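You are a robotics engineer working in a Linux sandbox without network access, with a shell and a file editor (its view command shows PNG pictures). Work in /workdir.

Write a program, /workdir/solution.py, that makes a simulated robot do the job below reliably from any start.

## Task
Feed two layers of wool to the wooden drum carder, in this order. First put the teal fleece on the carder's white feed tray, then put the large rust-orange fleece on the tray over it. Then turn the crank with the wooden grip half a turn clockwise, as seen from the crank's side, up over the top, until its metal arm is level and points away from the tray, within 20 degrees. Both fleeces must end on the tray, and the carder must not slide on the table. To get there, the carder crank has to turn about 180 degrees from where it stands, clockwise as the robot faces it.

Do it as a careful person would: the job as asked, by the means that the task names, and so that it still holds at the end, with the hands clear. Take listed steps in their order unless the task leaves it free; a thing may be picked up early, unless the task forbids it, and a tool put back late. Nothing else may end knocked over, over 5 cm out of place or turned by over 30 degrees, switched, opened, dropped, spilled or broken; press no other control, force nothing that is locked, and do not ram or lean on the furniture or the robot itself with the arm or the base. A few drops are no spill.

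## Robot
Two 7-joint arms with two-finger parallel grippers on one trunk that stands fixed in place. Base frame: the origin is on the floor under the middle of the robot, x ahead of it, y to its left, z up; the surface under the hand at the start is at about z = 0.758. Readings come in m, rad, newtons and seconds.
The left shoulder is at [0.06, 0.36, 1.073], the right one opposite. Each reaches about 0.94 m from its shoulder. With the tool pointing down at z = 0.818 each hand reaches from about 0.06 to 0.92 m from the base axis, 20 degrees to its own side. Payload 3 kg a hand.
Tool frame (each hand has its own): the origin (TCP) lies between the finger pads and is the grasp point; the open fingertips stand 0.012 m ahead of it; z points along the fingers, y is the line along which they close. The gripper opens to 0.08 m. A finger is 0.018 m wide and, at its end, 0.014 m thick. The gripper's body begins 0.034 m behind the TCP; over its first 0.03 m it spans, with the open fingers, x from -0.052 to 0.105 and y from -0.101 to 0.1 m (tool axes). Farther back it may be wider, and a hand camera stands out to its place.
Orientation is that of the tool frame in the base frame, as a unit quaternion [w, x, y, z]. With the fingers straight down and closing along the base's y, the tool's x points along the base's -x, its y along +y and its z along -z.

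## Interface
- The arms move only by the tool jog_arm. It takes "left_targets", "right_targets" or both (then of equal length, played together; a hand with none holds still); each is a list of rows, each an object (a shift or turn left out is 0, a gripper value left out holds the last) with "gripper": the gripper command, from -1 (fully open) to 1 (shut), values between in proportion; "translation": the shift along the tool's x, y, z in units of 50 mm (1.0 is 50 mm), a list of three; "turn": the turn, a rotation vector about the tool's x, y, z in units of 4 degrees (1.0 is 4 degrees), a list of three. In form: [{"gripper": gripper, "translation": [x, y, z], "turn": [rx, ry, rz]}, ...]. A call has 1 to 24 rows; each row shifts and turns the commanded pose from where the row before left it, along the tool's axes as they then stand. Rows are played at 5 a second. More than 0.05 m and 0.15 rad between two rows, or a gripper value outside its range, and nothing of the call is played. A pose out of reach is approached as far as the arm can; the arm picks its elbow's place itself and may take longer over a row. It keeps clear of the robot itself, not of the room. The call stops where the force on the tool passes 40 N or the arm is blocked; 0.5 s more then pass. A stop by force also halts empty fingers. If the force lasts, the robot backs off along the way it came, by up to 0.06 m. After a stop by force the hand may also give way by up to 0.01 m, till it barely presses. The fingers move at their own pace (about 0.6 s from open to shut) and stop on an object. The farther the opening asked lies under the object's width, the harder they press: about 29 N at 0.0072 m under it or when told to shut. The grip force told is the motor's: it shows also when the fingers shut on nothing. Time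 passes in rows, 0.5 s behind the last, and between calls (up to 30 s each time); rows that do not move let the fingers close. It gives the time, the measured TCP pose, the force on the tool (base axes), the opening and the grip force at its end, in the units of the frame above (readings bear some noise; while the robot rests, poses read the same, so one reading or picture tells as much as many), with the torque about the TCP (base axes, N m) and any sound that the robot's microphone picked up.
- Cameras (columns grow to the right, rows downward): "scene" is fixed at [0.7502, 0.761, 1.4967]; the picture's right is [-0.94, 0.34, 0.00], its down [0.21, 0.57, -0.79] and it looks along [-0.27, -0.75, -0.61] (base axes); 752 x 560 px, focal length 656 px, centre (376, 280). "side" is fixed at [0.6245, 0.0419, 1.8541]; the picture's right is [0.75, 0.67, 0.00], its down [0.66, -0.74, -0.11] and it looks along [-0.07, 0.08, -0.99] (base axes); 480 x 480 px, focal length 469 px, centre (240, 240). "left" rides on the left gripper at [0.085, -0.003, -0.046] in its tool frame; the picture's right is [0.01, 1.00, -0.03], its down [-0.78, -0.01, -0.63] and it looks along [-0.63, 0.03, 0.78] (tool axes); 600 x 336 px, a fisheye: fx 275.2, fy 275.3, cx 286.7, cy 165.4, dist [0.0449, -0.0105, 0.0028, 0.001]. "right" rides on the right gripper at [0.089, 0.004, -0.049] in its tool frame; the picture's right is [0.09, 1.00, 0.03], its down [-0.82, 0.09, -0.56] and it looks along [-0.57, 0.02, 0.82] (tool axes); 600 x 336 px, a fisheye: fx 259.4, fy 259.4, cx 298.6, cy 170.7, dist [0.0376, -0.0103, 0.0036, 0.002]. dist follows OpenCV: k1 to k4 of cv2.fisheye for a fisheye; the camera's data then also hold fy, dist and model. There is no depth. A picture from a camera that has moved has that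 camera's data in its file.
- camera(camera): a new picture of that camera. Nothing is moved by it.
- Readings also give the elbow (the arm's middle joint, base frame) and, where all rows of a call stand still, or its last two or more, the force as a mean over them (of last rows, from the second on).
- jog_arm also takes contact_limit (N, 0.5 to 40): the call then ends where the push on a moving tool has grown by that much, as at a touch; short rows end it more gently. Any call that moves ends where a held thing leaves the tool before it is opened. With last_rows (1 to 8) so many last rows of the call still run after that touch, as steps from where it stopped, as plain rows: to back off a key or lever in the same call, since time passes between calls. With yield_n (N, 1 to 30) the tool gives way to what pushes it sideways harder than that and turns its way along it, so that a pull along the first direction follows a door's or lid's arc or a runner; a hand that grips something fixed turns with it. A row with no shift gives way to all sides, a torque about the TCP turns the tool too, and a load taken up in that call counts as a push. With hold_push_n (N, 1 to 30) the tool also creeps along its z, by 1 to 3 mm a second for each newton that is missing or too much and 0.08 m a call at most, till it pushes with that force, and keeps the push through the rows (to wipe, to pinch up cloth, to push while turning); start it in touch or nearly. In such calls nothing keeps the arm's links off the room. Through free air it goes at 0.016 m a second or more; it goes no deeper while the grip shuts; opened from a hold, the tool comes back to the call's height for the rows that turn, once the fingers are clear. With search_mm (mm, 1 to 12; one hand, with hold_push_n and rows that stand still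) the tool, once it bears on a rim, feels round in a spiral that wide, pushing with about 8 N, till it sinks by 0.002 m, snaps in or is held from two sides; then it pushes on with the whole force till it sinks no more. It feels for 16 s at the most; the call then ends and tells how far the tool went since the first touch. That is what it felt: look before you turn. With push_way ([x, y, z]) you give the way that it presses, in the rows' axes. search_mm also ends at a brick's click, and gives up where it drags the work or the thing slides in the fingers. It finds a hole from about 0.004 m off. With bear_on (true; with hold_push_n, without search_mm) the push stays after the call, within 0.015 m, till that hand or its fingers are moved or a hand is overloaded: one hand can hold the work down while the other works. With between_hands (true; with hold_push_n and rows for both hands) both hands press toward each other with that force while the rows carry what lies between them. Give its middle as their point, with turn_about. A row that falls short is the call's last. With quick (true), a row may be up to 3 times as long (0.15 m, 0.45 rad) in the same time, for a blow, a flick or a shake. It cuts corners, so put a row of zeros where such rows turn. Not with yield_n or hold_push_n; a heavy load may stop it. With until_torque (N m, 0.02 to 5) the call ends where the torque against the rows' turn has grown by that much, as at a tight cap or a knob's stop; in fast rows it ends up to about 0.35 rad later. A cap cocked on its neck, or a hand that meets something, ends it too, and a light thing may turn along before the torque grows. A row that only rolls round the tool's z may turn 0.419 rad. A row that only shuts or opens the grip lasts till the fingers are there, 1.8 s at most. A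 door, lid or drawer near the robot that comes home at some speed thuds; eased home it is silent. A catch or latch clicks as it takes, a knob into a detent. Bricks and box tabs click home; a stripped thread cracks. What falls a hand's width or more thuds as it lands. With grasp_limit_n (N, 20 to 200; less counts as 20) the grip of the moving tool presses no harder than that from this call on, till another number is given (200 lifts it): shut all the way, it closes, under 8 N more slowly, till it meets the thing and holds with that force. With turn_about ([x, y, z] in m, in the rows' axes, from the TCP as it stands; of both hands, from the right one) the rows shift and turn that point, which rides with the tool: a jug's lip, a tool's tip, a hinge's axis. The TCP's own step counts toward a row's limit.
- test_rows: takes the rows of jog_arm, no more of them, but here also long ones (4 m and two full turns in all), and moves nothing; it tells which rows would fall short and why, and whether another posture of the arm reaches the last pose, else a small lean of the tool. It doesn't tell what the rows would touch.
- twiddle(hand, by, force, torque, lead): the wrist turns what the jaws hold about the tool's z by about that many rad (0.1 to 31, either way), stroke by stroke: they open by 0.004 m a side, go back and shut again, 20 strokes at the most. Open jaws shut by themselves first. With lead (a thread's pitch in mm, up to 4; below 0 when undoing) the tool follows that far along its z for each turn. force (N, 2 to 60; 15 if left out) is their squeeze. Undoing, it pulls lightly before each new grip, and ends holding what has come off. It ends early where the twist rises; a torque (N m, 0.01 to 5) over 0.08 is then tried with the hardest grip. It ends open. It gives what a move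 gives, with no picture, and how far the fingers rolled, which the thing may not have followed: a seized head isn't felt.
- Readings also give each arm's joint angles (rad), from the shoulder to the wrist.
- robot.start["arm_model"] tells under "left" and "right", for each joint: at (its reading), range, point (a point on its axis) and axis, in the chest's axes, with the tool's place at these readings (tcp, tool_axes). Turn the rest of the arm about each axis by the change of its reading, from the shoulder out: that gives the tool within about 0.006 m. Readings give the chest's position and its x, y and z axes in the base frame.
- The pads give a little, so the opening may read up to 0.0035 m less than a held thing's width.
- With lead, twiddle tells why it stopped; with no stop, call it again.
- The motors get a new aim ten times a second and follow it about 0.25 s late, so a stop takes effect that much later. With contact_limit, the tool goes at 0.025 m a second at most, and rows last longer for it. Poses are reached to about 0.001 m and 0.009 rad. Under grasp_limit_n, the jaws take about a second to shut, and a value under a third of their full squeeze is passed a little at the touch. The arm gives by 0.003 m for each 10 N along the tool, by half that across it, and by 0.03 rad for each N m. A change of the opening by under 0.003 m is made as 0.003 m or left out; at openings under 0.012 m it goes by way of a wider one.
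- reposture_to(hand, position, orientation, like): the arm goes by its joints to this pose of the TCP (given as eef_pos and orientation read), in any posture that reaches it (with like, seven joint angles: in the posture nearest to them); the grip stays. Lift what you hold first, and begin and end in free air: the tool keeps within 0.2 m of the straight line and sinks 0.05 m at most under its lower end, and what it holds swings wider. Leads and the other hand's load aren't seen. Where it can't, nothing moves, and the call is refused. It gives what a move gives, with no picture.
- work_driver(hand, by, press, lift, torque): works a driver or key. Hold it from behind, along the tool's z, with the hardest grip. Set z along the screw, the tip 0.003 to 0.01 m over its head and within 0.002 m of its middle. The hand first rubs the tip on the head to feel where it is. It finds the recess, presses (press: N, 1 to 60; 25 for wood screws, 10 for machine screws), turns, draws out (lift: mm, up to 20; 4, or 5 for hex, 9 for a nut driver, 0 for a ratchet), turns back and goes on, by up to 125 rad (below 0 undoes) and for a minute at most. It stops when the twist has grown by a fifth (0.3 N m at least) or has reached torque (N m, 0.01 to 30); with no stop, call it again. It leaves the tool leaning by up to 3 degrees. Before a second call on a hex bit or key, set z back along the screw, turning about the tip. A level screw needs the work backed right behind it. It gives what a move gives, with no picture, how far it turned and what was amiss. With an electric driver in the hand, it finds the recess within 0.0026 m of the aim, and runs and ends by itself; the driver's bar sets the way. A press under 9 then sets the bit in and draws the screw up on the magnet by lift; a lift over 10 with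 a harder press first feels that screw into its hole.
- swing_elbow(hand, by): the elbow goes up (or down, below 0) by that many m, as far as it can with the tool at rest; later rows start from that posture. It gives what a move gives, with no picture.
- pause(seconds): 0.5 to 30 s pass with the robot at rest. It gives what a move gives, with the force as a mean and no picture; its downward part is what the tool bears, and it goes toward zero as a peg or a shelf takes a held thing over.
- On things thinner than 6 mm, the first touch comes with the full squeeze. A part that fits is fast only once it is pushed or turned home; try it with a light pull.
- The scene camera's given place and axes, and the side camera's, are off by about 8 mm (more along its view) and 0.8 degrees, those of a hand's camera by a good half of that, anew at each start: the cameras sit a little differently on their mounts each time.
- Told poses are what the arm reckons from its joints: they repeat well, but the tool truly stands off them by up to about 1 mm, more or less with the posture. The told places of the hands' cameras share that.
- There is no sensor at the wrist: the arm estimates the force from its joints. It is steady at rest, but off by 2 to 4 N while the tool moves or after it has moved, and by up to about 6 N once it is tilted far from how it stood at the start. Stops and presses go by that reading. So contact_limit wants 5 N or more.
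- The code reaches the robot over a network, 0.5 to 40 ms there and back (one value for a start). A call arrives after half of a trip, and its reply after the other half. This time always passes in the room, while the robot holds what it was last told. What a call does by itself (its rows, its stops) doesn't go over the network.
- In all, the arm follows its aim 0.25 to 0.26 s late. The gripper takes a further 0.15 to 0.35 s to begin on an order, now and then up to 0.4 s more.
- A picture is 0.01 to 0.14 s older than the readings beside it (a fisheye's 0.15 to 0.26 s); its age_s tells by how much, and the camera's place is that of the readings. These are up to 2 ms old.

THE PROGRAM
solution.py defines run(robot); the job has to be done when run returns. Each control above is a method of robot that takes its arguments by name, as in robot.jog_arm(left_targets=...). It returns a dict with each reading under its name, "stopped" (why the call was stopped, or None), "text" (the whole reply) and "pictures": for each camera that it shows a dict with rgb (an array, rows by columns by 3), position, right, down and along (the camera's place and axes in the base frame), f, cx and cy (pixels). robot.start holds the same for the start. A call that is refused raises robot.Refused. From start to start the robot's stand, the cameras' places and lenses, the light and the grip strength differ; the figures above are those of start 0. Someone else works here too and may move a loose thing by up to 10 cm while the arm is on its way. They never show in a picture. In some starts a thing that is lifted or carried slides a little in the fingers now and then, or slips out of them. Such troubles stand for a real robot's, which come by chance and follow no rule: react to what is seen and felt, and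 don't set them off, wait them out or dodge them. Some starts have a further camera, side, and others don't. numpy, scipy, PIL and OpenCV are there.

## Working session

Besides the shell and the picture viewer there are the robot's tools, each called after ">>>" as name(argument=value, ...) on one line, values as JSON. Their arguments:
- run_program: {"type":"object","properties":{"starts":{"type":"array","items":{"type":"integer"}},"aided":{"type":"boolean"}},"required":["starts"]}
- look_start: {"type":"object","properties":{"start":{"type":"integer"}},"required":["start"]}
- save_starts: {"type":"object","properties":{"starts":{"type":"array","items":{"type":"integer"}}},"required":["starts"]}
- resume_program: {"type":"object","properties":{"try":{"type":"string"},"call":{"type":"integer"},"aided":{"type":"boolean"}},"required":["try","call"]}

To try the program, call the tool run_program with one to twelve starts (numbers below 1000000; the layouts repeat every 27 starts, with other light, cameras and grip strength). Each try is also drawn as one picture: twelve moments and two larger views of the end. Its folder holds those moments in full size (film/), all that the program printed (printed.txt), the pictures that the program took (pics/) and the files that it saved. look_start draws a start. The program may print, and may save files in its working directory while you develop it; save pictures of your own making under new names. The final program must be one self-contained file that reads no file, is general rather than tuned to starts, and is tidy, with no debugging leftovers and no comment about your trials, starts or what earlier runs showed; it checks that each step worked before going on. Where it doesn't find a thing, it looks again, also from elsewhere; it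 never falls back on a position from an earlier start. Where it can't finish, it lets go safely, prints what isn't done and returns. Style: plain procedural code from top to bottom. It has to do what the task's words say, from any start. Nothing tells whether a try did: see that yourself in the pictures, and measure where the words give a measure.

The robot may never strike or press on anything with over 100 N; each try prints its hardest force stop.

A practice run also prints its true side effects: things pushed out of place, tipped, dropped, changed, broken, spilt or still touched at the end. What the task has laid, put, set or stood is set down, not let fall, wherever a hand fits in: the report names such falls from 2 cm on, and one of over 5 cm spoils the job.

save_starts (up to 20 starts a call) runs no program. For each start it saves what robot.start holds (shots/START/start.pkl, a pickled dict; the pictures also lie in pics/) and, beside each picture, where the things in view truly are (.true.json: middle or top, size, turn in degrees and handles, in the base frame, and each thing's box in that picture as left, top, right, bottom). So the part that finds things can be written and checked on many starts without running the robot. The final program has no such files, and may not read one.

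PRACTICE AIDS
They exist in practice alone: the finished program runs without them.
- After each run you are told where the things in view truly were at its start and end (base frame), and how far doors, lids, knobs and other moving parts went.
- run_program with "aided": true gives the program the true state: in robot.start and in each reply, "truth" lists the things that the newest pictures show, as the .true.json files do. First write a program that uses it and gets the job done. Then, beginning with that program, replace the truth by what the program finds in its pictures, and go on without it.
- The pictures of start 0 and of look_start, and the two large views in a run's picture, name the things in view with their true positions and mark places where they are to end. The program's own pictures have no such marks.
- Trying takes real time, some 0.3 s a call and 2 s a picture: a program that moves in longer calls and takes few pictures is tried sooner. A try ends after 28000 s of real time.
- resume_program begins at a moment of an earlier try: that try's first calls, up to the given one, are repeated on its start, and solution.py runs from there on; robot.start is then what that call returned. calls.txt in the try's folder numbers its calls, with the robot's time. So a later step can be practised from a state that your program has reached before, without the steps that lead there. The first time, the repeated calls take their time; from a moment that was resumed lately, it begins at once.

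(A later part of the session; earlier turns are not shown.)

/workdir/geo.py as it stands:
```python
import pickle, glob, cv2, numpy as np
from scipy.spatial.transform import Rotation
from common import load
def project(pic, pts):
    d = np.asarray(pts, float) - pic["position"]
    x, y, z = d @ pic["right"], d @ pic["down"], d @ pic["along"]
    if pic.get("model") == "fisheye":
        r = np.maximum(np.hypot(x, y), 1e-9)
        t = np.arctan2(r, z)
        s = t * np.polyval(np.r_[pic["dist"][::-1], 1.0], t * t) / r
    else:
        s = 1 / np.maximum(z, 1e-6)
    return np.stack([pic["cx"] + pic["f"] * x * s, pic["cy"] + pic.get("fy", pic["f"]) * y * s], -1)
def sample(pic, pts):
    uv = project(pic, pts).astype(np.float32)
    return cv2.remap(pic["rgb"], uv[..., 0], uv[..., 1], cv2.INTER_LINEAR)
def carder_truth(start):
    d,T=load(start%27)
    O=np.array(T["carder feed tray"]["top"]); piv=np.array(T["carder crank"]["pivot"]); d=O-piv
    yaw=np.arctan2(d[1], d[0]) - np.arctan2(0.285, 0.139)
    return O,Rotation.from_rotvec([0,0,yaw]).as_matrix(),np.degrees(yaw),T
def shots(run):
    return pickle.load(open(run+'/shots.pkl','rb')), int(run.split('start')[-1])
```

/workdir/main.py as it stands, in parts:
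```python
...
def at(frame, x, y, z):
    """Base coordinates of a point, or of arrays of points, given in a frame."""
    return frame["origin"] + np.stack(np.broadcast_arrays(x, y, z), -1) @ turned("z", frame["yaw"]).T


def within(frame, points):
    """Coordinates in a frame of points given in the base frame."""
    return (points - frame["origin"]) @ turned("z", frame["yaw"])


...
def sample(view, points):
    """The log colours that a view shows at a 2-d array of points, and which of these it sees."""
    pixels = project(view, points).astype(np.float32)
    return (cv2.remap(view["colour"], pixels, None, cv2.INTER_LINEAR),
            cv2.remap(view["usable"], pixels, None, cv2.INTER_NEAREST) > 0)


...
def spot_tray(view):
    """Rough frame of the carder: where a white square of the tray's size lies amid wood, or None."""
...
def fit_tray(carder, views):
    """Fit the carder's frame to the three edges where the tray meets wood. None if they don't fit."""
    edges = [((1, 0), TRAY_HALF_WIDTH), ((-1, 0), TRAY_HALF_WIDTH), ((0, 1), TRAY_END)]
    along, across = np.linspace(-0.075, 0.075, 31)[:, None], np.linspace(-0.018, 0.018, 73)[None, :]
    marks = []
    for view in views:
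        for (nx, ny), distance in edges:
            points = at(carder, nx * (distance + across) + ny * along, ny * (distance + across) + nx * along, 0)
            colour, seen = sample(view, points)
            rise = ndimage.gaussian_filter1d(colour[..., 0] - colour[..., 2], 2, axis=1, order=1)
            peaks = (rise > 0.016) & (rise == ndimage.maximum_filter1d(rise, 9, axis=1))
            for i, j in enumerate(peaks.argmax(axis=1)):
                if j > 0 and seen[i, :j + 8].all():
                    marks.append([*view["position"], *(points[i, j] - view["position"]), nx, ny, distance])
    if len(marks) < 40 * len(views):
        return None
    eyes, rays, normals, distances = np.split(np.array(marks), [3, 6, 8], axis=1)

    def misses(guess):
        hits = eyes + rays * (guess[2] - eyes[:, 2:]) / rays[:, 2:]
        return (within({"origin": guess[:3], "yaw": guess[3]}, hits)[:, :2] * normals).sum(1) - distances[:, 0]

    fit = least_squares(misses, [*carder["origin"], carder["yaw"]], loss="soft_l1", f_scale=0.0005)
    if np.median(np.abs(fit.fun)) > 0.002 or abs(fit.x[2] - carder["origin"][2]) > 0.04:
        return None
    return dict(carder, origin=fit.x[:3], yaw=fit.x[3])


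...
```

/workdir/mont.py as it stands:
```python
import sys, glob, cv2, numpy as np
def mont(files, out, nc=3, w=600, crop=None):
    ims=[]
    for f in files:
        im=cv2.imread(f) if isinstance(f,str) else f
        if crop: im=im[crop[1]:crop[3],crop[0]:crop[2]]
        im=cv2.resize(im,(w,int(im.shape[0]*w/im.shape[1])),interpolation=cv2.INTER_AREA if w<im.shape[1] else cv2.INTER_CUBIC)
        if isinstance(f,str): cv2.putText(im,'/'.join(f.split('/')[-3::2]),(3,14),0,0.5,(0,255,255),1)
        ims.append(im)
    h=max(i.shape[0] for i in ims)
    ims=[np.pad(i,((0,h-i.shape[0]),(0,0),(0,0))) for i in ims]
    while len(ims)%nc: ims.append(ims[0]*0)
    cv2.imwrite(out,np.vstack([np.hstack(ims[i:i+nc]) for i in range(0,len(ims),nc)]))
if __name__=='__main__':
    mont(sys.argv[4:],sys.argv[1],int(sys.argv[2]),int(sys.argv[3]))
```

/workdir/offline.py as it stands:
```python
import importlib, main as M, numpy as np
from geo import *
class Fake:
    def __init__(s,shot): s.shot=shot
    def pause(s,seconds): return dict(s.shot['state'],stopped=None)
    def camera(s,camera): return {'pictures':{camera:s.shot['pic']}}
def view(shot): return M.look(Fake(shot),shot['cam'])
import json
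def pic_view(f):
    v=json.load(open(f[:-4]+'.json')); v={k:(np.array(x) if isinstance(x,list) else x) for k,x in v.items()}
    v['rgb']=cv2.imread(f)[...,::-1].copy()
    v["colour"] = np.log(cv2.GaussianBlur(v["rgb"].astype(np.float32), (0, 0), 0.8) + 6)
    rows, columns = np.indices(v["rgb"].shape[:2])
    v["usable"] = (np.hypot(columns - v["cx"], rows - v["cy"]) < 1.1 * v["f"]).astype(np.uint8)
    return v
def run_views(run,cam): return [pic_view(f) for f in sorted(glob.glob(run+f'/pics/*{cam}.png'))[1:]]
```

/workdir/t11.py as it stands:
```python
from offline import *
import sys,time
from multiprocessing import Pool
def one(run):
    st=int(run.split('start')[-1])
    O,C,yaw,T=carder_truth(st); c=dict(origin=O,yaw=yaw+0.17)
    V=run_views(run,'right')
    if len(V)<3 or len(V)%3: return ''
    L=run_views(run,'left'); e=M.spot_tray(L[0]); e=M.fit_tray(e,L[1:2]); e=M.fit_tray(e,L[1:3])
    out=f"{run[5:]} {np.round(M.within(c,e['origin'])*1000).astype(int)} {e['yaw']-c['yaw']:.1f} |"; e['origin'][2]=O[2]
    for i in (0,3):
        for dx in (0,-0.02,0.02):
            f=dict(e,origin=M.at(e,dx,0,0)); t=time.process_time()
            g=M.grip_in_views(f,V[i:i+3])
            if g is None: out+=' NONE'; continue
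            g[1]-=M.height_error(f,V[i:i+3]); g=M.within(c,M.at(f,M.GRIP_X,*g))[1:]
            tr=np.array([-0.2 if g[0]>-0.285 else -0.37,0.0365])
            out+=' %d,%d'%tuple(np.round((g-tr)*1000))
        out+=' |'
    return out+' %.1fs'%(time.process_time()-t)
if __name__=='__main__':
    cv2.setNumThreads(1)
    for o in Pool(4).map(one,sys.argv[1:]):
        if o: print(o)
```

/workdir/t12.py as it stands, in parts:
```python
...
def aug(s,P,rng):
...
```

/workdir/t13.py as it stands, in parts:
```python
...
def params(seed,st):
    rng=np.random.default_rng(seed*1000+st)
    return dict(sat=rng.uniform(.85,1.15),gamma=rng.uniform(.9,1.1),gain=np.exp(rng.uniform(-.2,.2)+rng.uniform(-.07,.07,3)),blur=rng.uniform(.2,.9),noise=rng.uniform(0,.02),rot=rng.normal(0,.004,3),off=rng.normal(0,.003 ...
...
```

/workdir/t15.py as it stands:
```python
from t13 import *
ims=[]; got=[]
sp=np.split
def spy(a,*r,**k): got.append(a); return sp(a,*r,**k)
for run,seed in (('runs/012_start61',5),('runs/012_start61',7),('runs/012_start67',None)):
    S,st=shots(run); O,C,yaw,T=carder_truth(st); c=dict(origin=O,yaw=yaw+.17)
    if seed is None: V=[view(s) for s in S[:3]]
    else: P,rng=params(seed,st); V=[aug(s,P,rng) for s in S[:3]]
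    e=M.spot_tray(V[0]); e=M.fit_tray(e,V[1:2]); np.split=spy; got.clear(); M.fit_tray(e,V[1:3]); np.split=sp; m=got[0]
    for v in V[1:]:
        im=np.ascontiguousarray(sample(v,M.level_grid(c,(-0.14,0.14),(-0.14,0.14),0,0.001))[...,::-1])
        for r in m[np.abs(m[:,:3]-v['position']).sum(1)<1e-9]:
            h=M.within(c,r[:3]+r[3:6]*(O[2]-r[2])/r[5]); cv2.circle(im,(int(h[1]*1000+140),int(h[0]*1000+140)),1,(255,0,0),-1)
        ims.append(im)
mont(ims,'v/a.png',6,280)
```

View /workdir/v/a.png

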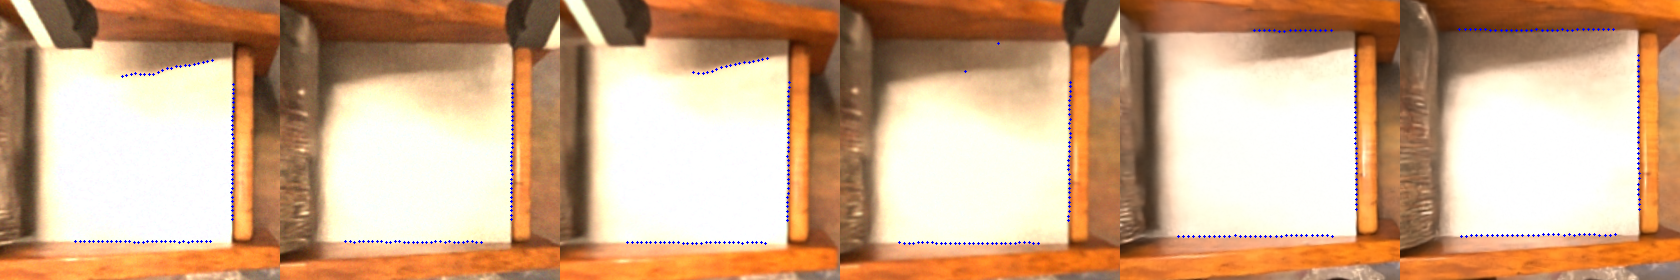

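```bash
cd /workdir && python3 - <<'E'
s=open('main_v3.py').read()
s=s.replace("""            peaks = (rise > 0.016) & (rise == ndimage.maximum_filter1d(rise, 9, axis=1))
""","""            least = 0.05 if nx < 0 else 0.016  # the near wall's shadow makes a weak edge of its own
            peaks = (rise > least) & (rise == ndimage.maximum_filter1d(rise, 9, axis=1))
""")
open('main.py','w').write(s)
E
cat > t16.py <<'E'
from offline import *
import sys
from scipy import ndimage
# strength of edges on real runs
for run in sys.argv[1:]:
    st=int(run.split('start')[-1])
    L=run_views(run,'left'); e=M.spot_tray(L[0]); e0=e
    import main_v3 as M3
    e=M3.fit_tray(e,L[1:2]); e=M3.fit_tray(e,L[1:3])
    out=f"{run[5:]} spot err {np.round(M.within(e,e0['origin'])*1000)} {e0['yaw']-e['yaw']:.1f}"
    along, across = np.linspace(-0.02, 0.055, 15)[:, None], np.linspace(-0.04, 0.01, 101)[None, :]
    for v in L[1:3]:
        pts=M.at(e,-(0.1+across)+0*along,along+0*across,0); col,seen=M.sample(v,pts)
        rise = ndimage.gaussian_filter1d(col[..., 0] - col[..., 2], 2, axis=1, order=1)
        out+=' | edge %.3f %.3f shadow %.3f'%(np.percentile(rise[:,74:87].max(1),10),np.median(rise[:,74:87].max(1)),np.percentile(rise[:,:66].max(1),90))
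    print(out)
E
python3 t16.py runs/012* runs/016* runs/007* | head -40
```

```text
012_start61 spot err [  0.  -2. -10.] -0.4 | edge 0.047 0.062 shadow 0.017 | edge 0.049 0.059 shadow 0.013
012_start62 spot err [  0.   6. -14.] 1.8 | edge 0.060 0.073 shadow 0.014 | edge 0.072 0.085 shadow 0.013
012_start64 spot err [5. 8. 0.] -0.7 | edge 0.007 0.059 shadow 0.014 | edge 0.055 0.069 shadow 0.011
012_start67 spot err [-1.  6. -2.] 2.3 | edge 0.055 0.067 shadow 0.019 | edge 0.064 0.079 shadow 0.014
012_start70 spot err [ 11.   1. -13.] -1.5 | edge 0.064 0.081 shadow 0.023 | edge 0.086 0.107 shadow 0.015
012_start71 spot err [ 4.  4. -2.] -0.1 | edge 0.051 0.059 shadow 0.018 | edge 0.054 0.058 shadow 0.010
012_start81 spot err [-0. 12. -1.] -0.5 | edge 0.059 0.077 shadow 0.015 | edge 0.073 0.087 shadow 0.015
012_start83 spot err [-1.  3. -2.] -1.0 | edge 0.065 0.084 shadow 0.018 | edge 0.082 0.097 shadow 0.011
016_start100 spot err [-1.  0.  2.] -0.4 | edge 0.048 0.068 shadow 0.016 | edge 0.064 0.072 shadow 0.013
016_start101 spot err [-2.  6. -2.] -0.8 | edge 0.040 0.050 shadow 0.014 | edge 0.055 0.062 shadow 0.011
016_start102 spot err [-3.  4. -3.] -2.1 | edge 0.058 0.063 shadow 0.018 | edge 0.071 0.078 shadow 0.011
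016_start103 spot err [  2.   3. -12.] 2.4 | edge 0.050 0.062 shadow 0.015 | edge 0.057 0.078 shadow 0.015
016_start104 spot err [ 1.  2. -8.] -2.4 | edge 0.053 0.060 shadow 0.018 | edge 0.068 0.084 shadow 0.013
016_start105 spot err [-1.  3. -3.] 0.3 | edge 0.052 0.058 shadow 0.017 | edge 0.076 0.082 shadow 0.012
016_start106 spot err [-1.  5.  9.] -1.3 | edge 0.043 0.052 shadow 0.013 | edge 0.047 0.052 shadow 0.011
016_start107 spot err [ 1.  4. -9.] 2.6 | edge 0.066 0.074 shadow 0.017 | edge 0.067 0.082 shadow 0.009
016_start108 spot err [7. 9. 4.] 1.9 | edge 0.045 0.055 shadow 0.012 | edge 0.055 0.071 shadow 0.008
016_start109 spot err [2. 7. 2.] -0.4 | edge 0.051 0.060 shadow 0.014 | edge 0.063 0.068 shadow 0.012
016_start110 spot err [ 7.  9. -2.] 0.5 | edge 0.053 0.058 shadow 0.015 | edge 0.066 0.077 shadow 0.013
016_start111 spot err [ 5. -1. 13.] 0.6 | edge 0.062 0.068 shadow 0.015 | edge 0.070 0.079 shadow 0.009
007_start46 spot err [-3. -1.  9.] 1.3 | edge 0.040 0.042 shadow 0.014 | edge 0.034 0.042 shadow 0.013
007_start47 spot err [-2.  2. -1.] -1.4 | edge 0.033 0.037 shadow 0.007 | edge 0.034 0.036 shadow 0.006
007_start48 spot err [1. 2. 0.] 1.7 | edge 0.030 0.034 shadow 0.006 | edge 0.039 0.049 shadow 0.005
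007_start49 spot err [ 3.  4. -3.] 0.2 | edge 0.044 0.054 shadow 0.007 | edge 0.033 0.041 shadow 0.005
007_start50 spot err [ -1.   2. -13.] 1.4 | edge 0.032 0.040 shadow 0.005 | edge 0.035 0.038 shadow 0.004
007_start51 spot err [  4.   4. -12.] -1.3 | edge 0.045 0.052 shadow 0.005 | edge 0.043 0.047 shadow 0.005
007_start52 spot err [0. 3. 1.] -0.4 | edge 0.037 0.042 shadow 0.004 | edge 0.040 0.045 shadow 0.004
007_start53 spot err [  1.   6. -18.] 1.2 | edge 0.046 0.052 shadow 0.012 | edge 0.039 0.044 shadow 0.007
007_start54 spot err [-3. 11. 10.] 1.9 | edge 0.030 0.035 shadow 0.005 | edge 0.011 0.039 shadow 0.005
007_start55 spot err [-1.  1.  3.] 1.3 | edge 0.029 0.036 shadow 0.007 | edge 0.035 0.040 shadow 0.015
007_start56 spot err [  5.   3. -10.] 1.1 | edge 0.038 0.047 shadow 0.007 | edge 0.041 0.043 shadow 0.010
007_start57 spot err [-3. -2.  1.] -0.0 | edge 0.027 0.035 shadow 0.007 | edge 0.035 0.039 shadow 0.007
```

```bash
cd /workdir && python3 - <<'E'
s=open('main_v3.py').read()
s=s.replace("""            peaks = (rise > 0.016) & (rise == ndimage.maximum_filter1d(rise, 9, axis=1))
""","""            span = 61 if nx < 0 else 9  # the near wall's shadow makes a weaker edge of its own
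            peaks = (rise > 0.016) & (rise == ndimage.maximum_filter1d(rise, span, axis=1))
""").replace("np.linspace(-0.018, 0.018, 73)[None, :]","np.linspace(-0.018, 0.026, 89)[None, :]").replace("span = 61","span = 177")
open('main.py','w').write(s)
E
OMP_NUM_THREADS=1 timeout 560 python3 t12.py 8 runs/012* | tail -20; python3 t15.py
```

```text
012_start61 0 ['rust err 0.025 close 0.005 first 0.004'] sat0.96 gam1.05 [1.1  1.06 1.15] n0.019
012_start64 2 ['teal err 0.020 close 0.004 first 0.006'] sat1.05 gam1.08 [0.98 0.91 0.94] n0.014
64 cases
```

View /workdir/v/a.png

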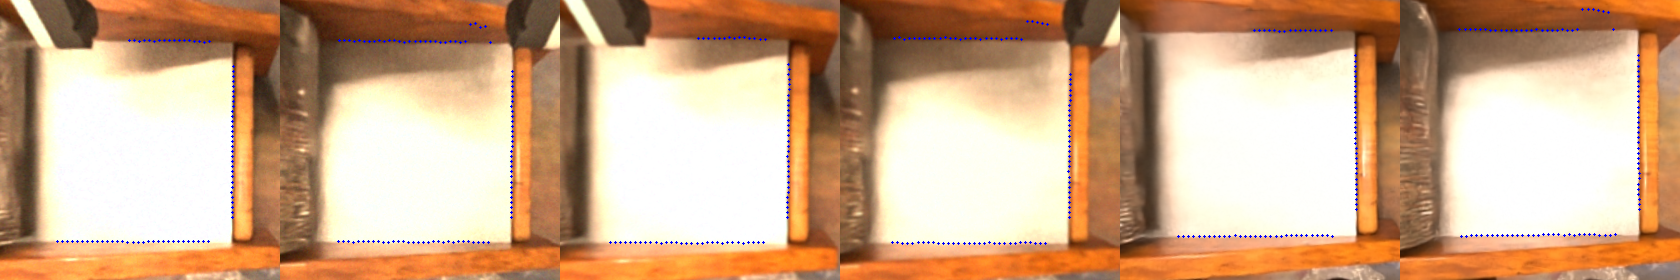

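```bash
cd /workdir && python3 - <<'E'
s=open('main_v3.py').read()
s=s.replace("""            peaks = (rise > 0.016) & (rise == ndimage.maximum_filter1d(rise, 9, axis=1))
""","""            share = 0.5 if nx < 0 else 0.0  # the near wall's shadow makes a weaker edge of its own
            least = np.maximum(0.016, share * np.median(rise.max(axis=1)))
            peaks = (rise > least) & (rise == ndimage.maximum_filter1d(rise, 9, axis=1))
""").replace("np.linspace(-0.018, 0.018, 73)[None, :]","np.linspace(-0.018, 0.026, 89)[None, :]").replace("np.maximum(0.016,","max(0.016,")
open('main.py','w').write(s)
E
OMP_NUM_THREADS=1 timeout 560 python3 t12.py 16 runs/012* runs/011* | tail -20; python3 t15.py;  OMP_NUM_THREADS=1 python3 t11.py runs/007* runs/016* runs/012* | tail -40
```

```text
012_start61 0 ['rust err 0.025 close 0.004 first 0.004'] sat0.96 gam1.05 [1.1  1.06 1.15] n0.019
012_start61 14 ['rust err 0.018 close 0.024 first 0.004'] sat1.00 gam0.96 [1.29 1.3  1.23] n0.006
012_start64 2 ['teal err 0.020 close 0.005 first 0.006'] sat1.05 gam1.08 [0.98 0.91 0.94] n0.014
011_start61 0 ['rust err 0.024 close 0.002 first 0.004'] sat0.96 gam1.05 [1.1  1.06 1.15] n0.019
011_start64 2 ['teal err 0.020 close 0.005 first 0.006'] sat1.05 gam1.08 [0.98 0.91 0.94] n0.014
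011_start67 0 ['rust err 0.005 close 0.017 first 0.003'] sat0.97 gam0.93 [0.98 1.02 1.  ] n0.007
011_start67 2 ['rust err 0.010 close 0.016 first 0.006'] sat1.10 gam1.02 [1.14 1.1  1.19] n0.010
011_start67 4 ['rust err 0.010 close 0.015 first 0.002'] sat0.98 gam1.00 [0.9  0.84 0.92] n0.004
011_start67 5 ['rust err 0.009 close 0.016 first 0.001'] sat1.15 gam1.06 [0.9  0.84 0.91] n0.014
011_start67 13 ['rust err 0.009 close 0.015 first 0.004'] sat1.01 gam0.90 [1.04 0.97 0.95] n0.006
011_start67 14 ['rust err 0.004 close 0.017 first 0.007'] sat0.98 gam0.91 [1.06 1.03 1.04] n0.013
011_start81 10 ['carder'] sat1.10 gam1.06 [0.86 0.79 0.85] n0.019
224 cases
007_start46 [-4  4 -4] 0.1 | -5,0 -5,0 -5,0 | -5,3 -5,3 -5,3 | 0.5s
007_start47 [ 2 -2  1] -0.1 | 3,1 3,0 3,0 | 3,0 3,0 3,0 | 0.5s
007_start48 [ 2 -4  2] 0.4 | 1,1 1,1 1,1 | 1,-2 0,-4 1,-2 | 0.5s
007_start49 [ 3  2 -4] 0.2 | 4,0 4,1 4,2 | 3,-3 3,-3 4,-3 | 0.5s
007_start50 [-6  2  9] 0.2 | 5,2 5,2 5,3 | 5,4 5,3 5,5 | 0.5s
007_start51 [0 0 5] -0.3 | -4,0 -4,0 -4,1 | -5,-2 -5,-2 -5,-1 | 0.5s
007_start52 [1 6 3] 0.3 | 3,2 3,2 3,2 | 2,-1 2,0 2,-1 | 0.5s
007_start53 [-6  0 12] -0.3 | -6,0 -6,0 -6,0 | -8,1 -7,2 -8,1 | 0.5s
007_start54 [ 3  1 -9] -0.2 | -1,0 -1,0 -1,-1 | -2,1 -2,1 -2,-1 | 0.5s
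007_start55 [-7 -1  3] 0.4 | 3,0 3,0 3,0 | 2,0 2,-1 3,0 | 0.5s
007_start56 [-2  0 13] -0.3 | -1,0 -1,0 -1,0 | -2,2 -2,2 -2,3 | 0.5s
007_start57 [-6 -1  6] 0.1 | 1,0 1,0 1,0 | 1,-1 1,-1 1,-1 | 0.5s
016_start100 [ 0 -4  2] -0.2 | -2,-2 -2,-1 -2,-2 | -3,-3 -3,-3 -3,-3 | 0.5s
016_start101 [2 4 2] -0.6 | -1,-1 -1,-1 -1,-1 | -1,-1 -1,-1 -1,-1 | 0.5s
016_start102 [4 1 6] 0.2 | -1,-1 -1,-1 -1,-2 | -1,-3 -1,-2 -1,-4 | 0.5s
016_start103 [-1  0  4] 0.0 | 0,0 -1,0 0,0 | -1,-1 -1,-2 -1,-1 | 0.5s
016_start104 [ 1 -5  4] 0.0 | -3,-2 -3,-2 -3,-1 | -3,-2 -4,-3 -3,-2 | 0.4s
016_start105 [-3  3 -4] 0.0 | 7,-1 7,-1 8,0 | 8,1 8,1 8,2 | 0.5s
016_start106 [-6 -7 -6] -0.8 | 1,-3 1,-2 1,-3 | 0,-4 1,-2 0,-4 | 0.5s
016_start107 [ 4 -6  2] 0.2 | -2,-1 -2,-1 -2,-1 | -3,-1 -3,-1 -3,-1 | 0.5s
016_start108 [ 4 -2 -3] -0.2 | 1,-1 1,-1 1,-3 | 1,-3 1,-2 1,-3 | 0.5s
016_start109 [0 1 4] -0.1 | 0,-3 0,-2 0,-2 | -1,1 -1,1 -1,1 | 0.5s
016_start110 [2 4 4] 0.2 | 3,-2 3,-1 3,-1 | 2,-3 2,-3 2,-3 | 0.5s
016_start111 [-3 -2 -8] -0.7 | -4,-3 -4,-3 -4,-2 | -4,-2 -4,-1 -5,-1 | 0.5s
012_start61 [ 3 -8  2] -0.3 | 0,0 0,0 0,-2 | 0,-1 0,-3 0,-3 | 0.5s
012_start62 [-3  2  3] -0.0 | -5,-1 -5,-1 -5,-1 | -6,0 -6,-1 -6,0 | 0.5s
012_start64 [2 8 3] -0.1 | 1,-3 1,-3 1,-4 | 0,1 0,1 0,-1 | 0.5s
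012_start67 [-6 -3  7] 0.4 | 2,-3 1,-3 2,-4 | 1,-2 1,-3 1,-3 | 0.5s
012_start70 [ 1 -3  2] -0.4 | -6,-2 -6,-2 -6,-2 | -7,1 -7,1 -7,1 | 0.5s
012_start71 [2 2 0] 0.4 | 0,-2 0,-2 0,-3 | -1,1 -1,1 -1,0 | 0.5s
012_start81 [0 0 2] 0.2 | 3,0 3,0 3,-2 | 3,-2 3,-2 3,-4 | 0.5s
012_start83 [-2  0  4] -0.3 | 5,-3 5,-2 5,-2 | 5,0 5,-1 5,1 | 0.5s
```

View /workdir/v/a.png

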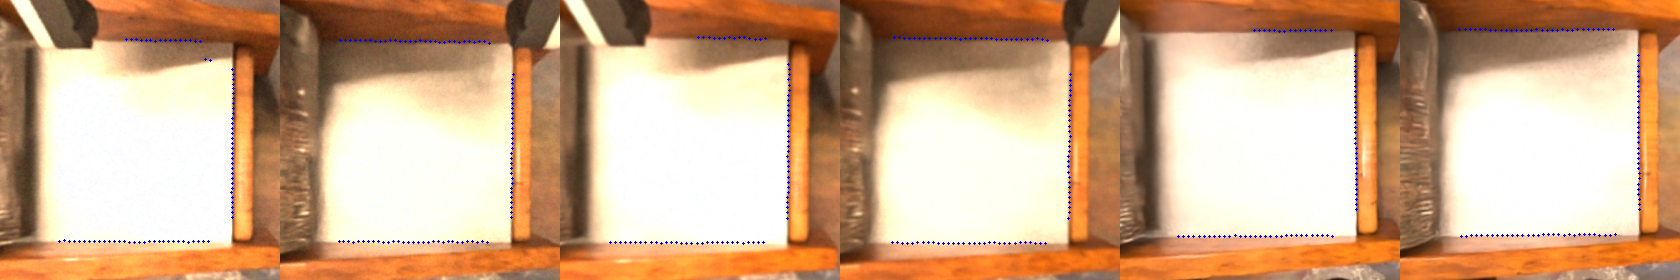

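```bash
cd /workdir && cat > t17.py <<'E'
from t13 import *
import main_v3 as M3
run,seed='runs/011_start81',10
S,st=shots(run); O,C,yaw,T=carder_truth(st); c=dict(origin=O,yaw=yaw+.17)
P,rng=params(seed,st); V=[aug(s,P,rng) for s in S[:3]]
for m in (M3,M):
    e=m.spot_tray(V[0]); print(e and (np.round(M.within(c,e['origin']),3), e['yaw']-c['yaw']))
    e=e and m.fit_tray(e,V[1:2]); print(e and (np.round(M.within(c,e['origin']),3), e['yaw']-c['yaw']))
    e=e and m.fit_tray(e,V[1:3]); print(e and (np.round(M.within(c,e['origin']),3), e['yaw']-c['yaw']))
mont([v['rgb'][...,::-1].copy() for v in V],'v/a.png',3,600)
E
python3 t17.py
```

```text
(array([0.005, 0.012, 0.   ]), np.float64(1.6905382450097584))
None
None
(array([0.005, 0.012, 0.   ]), np.float64(1.6905382450097584))
None
None
```

View /workdir/v/a.png

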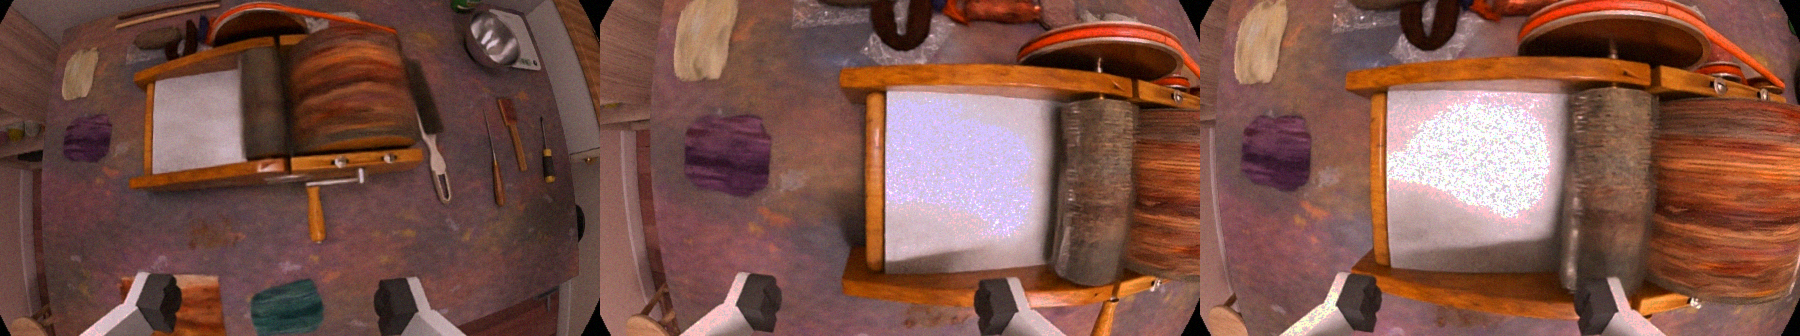

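```bash
cd /workdir && awk 'length>118{print FILENAME": "FNR": "length}' main.py; cp main.py main_v4.py; cp main.py solution.py; python3 -m pyflakes solution.py 2>&1 | head; md5sum solution.py
```

```text
python3.13: No module named pyflakes
eb67a670aa4f6029a820daf1efb9081d  solution.py
```

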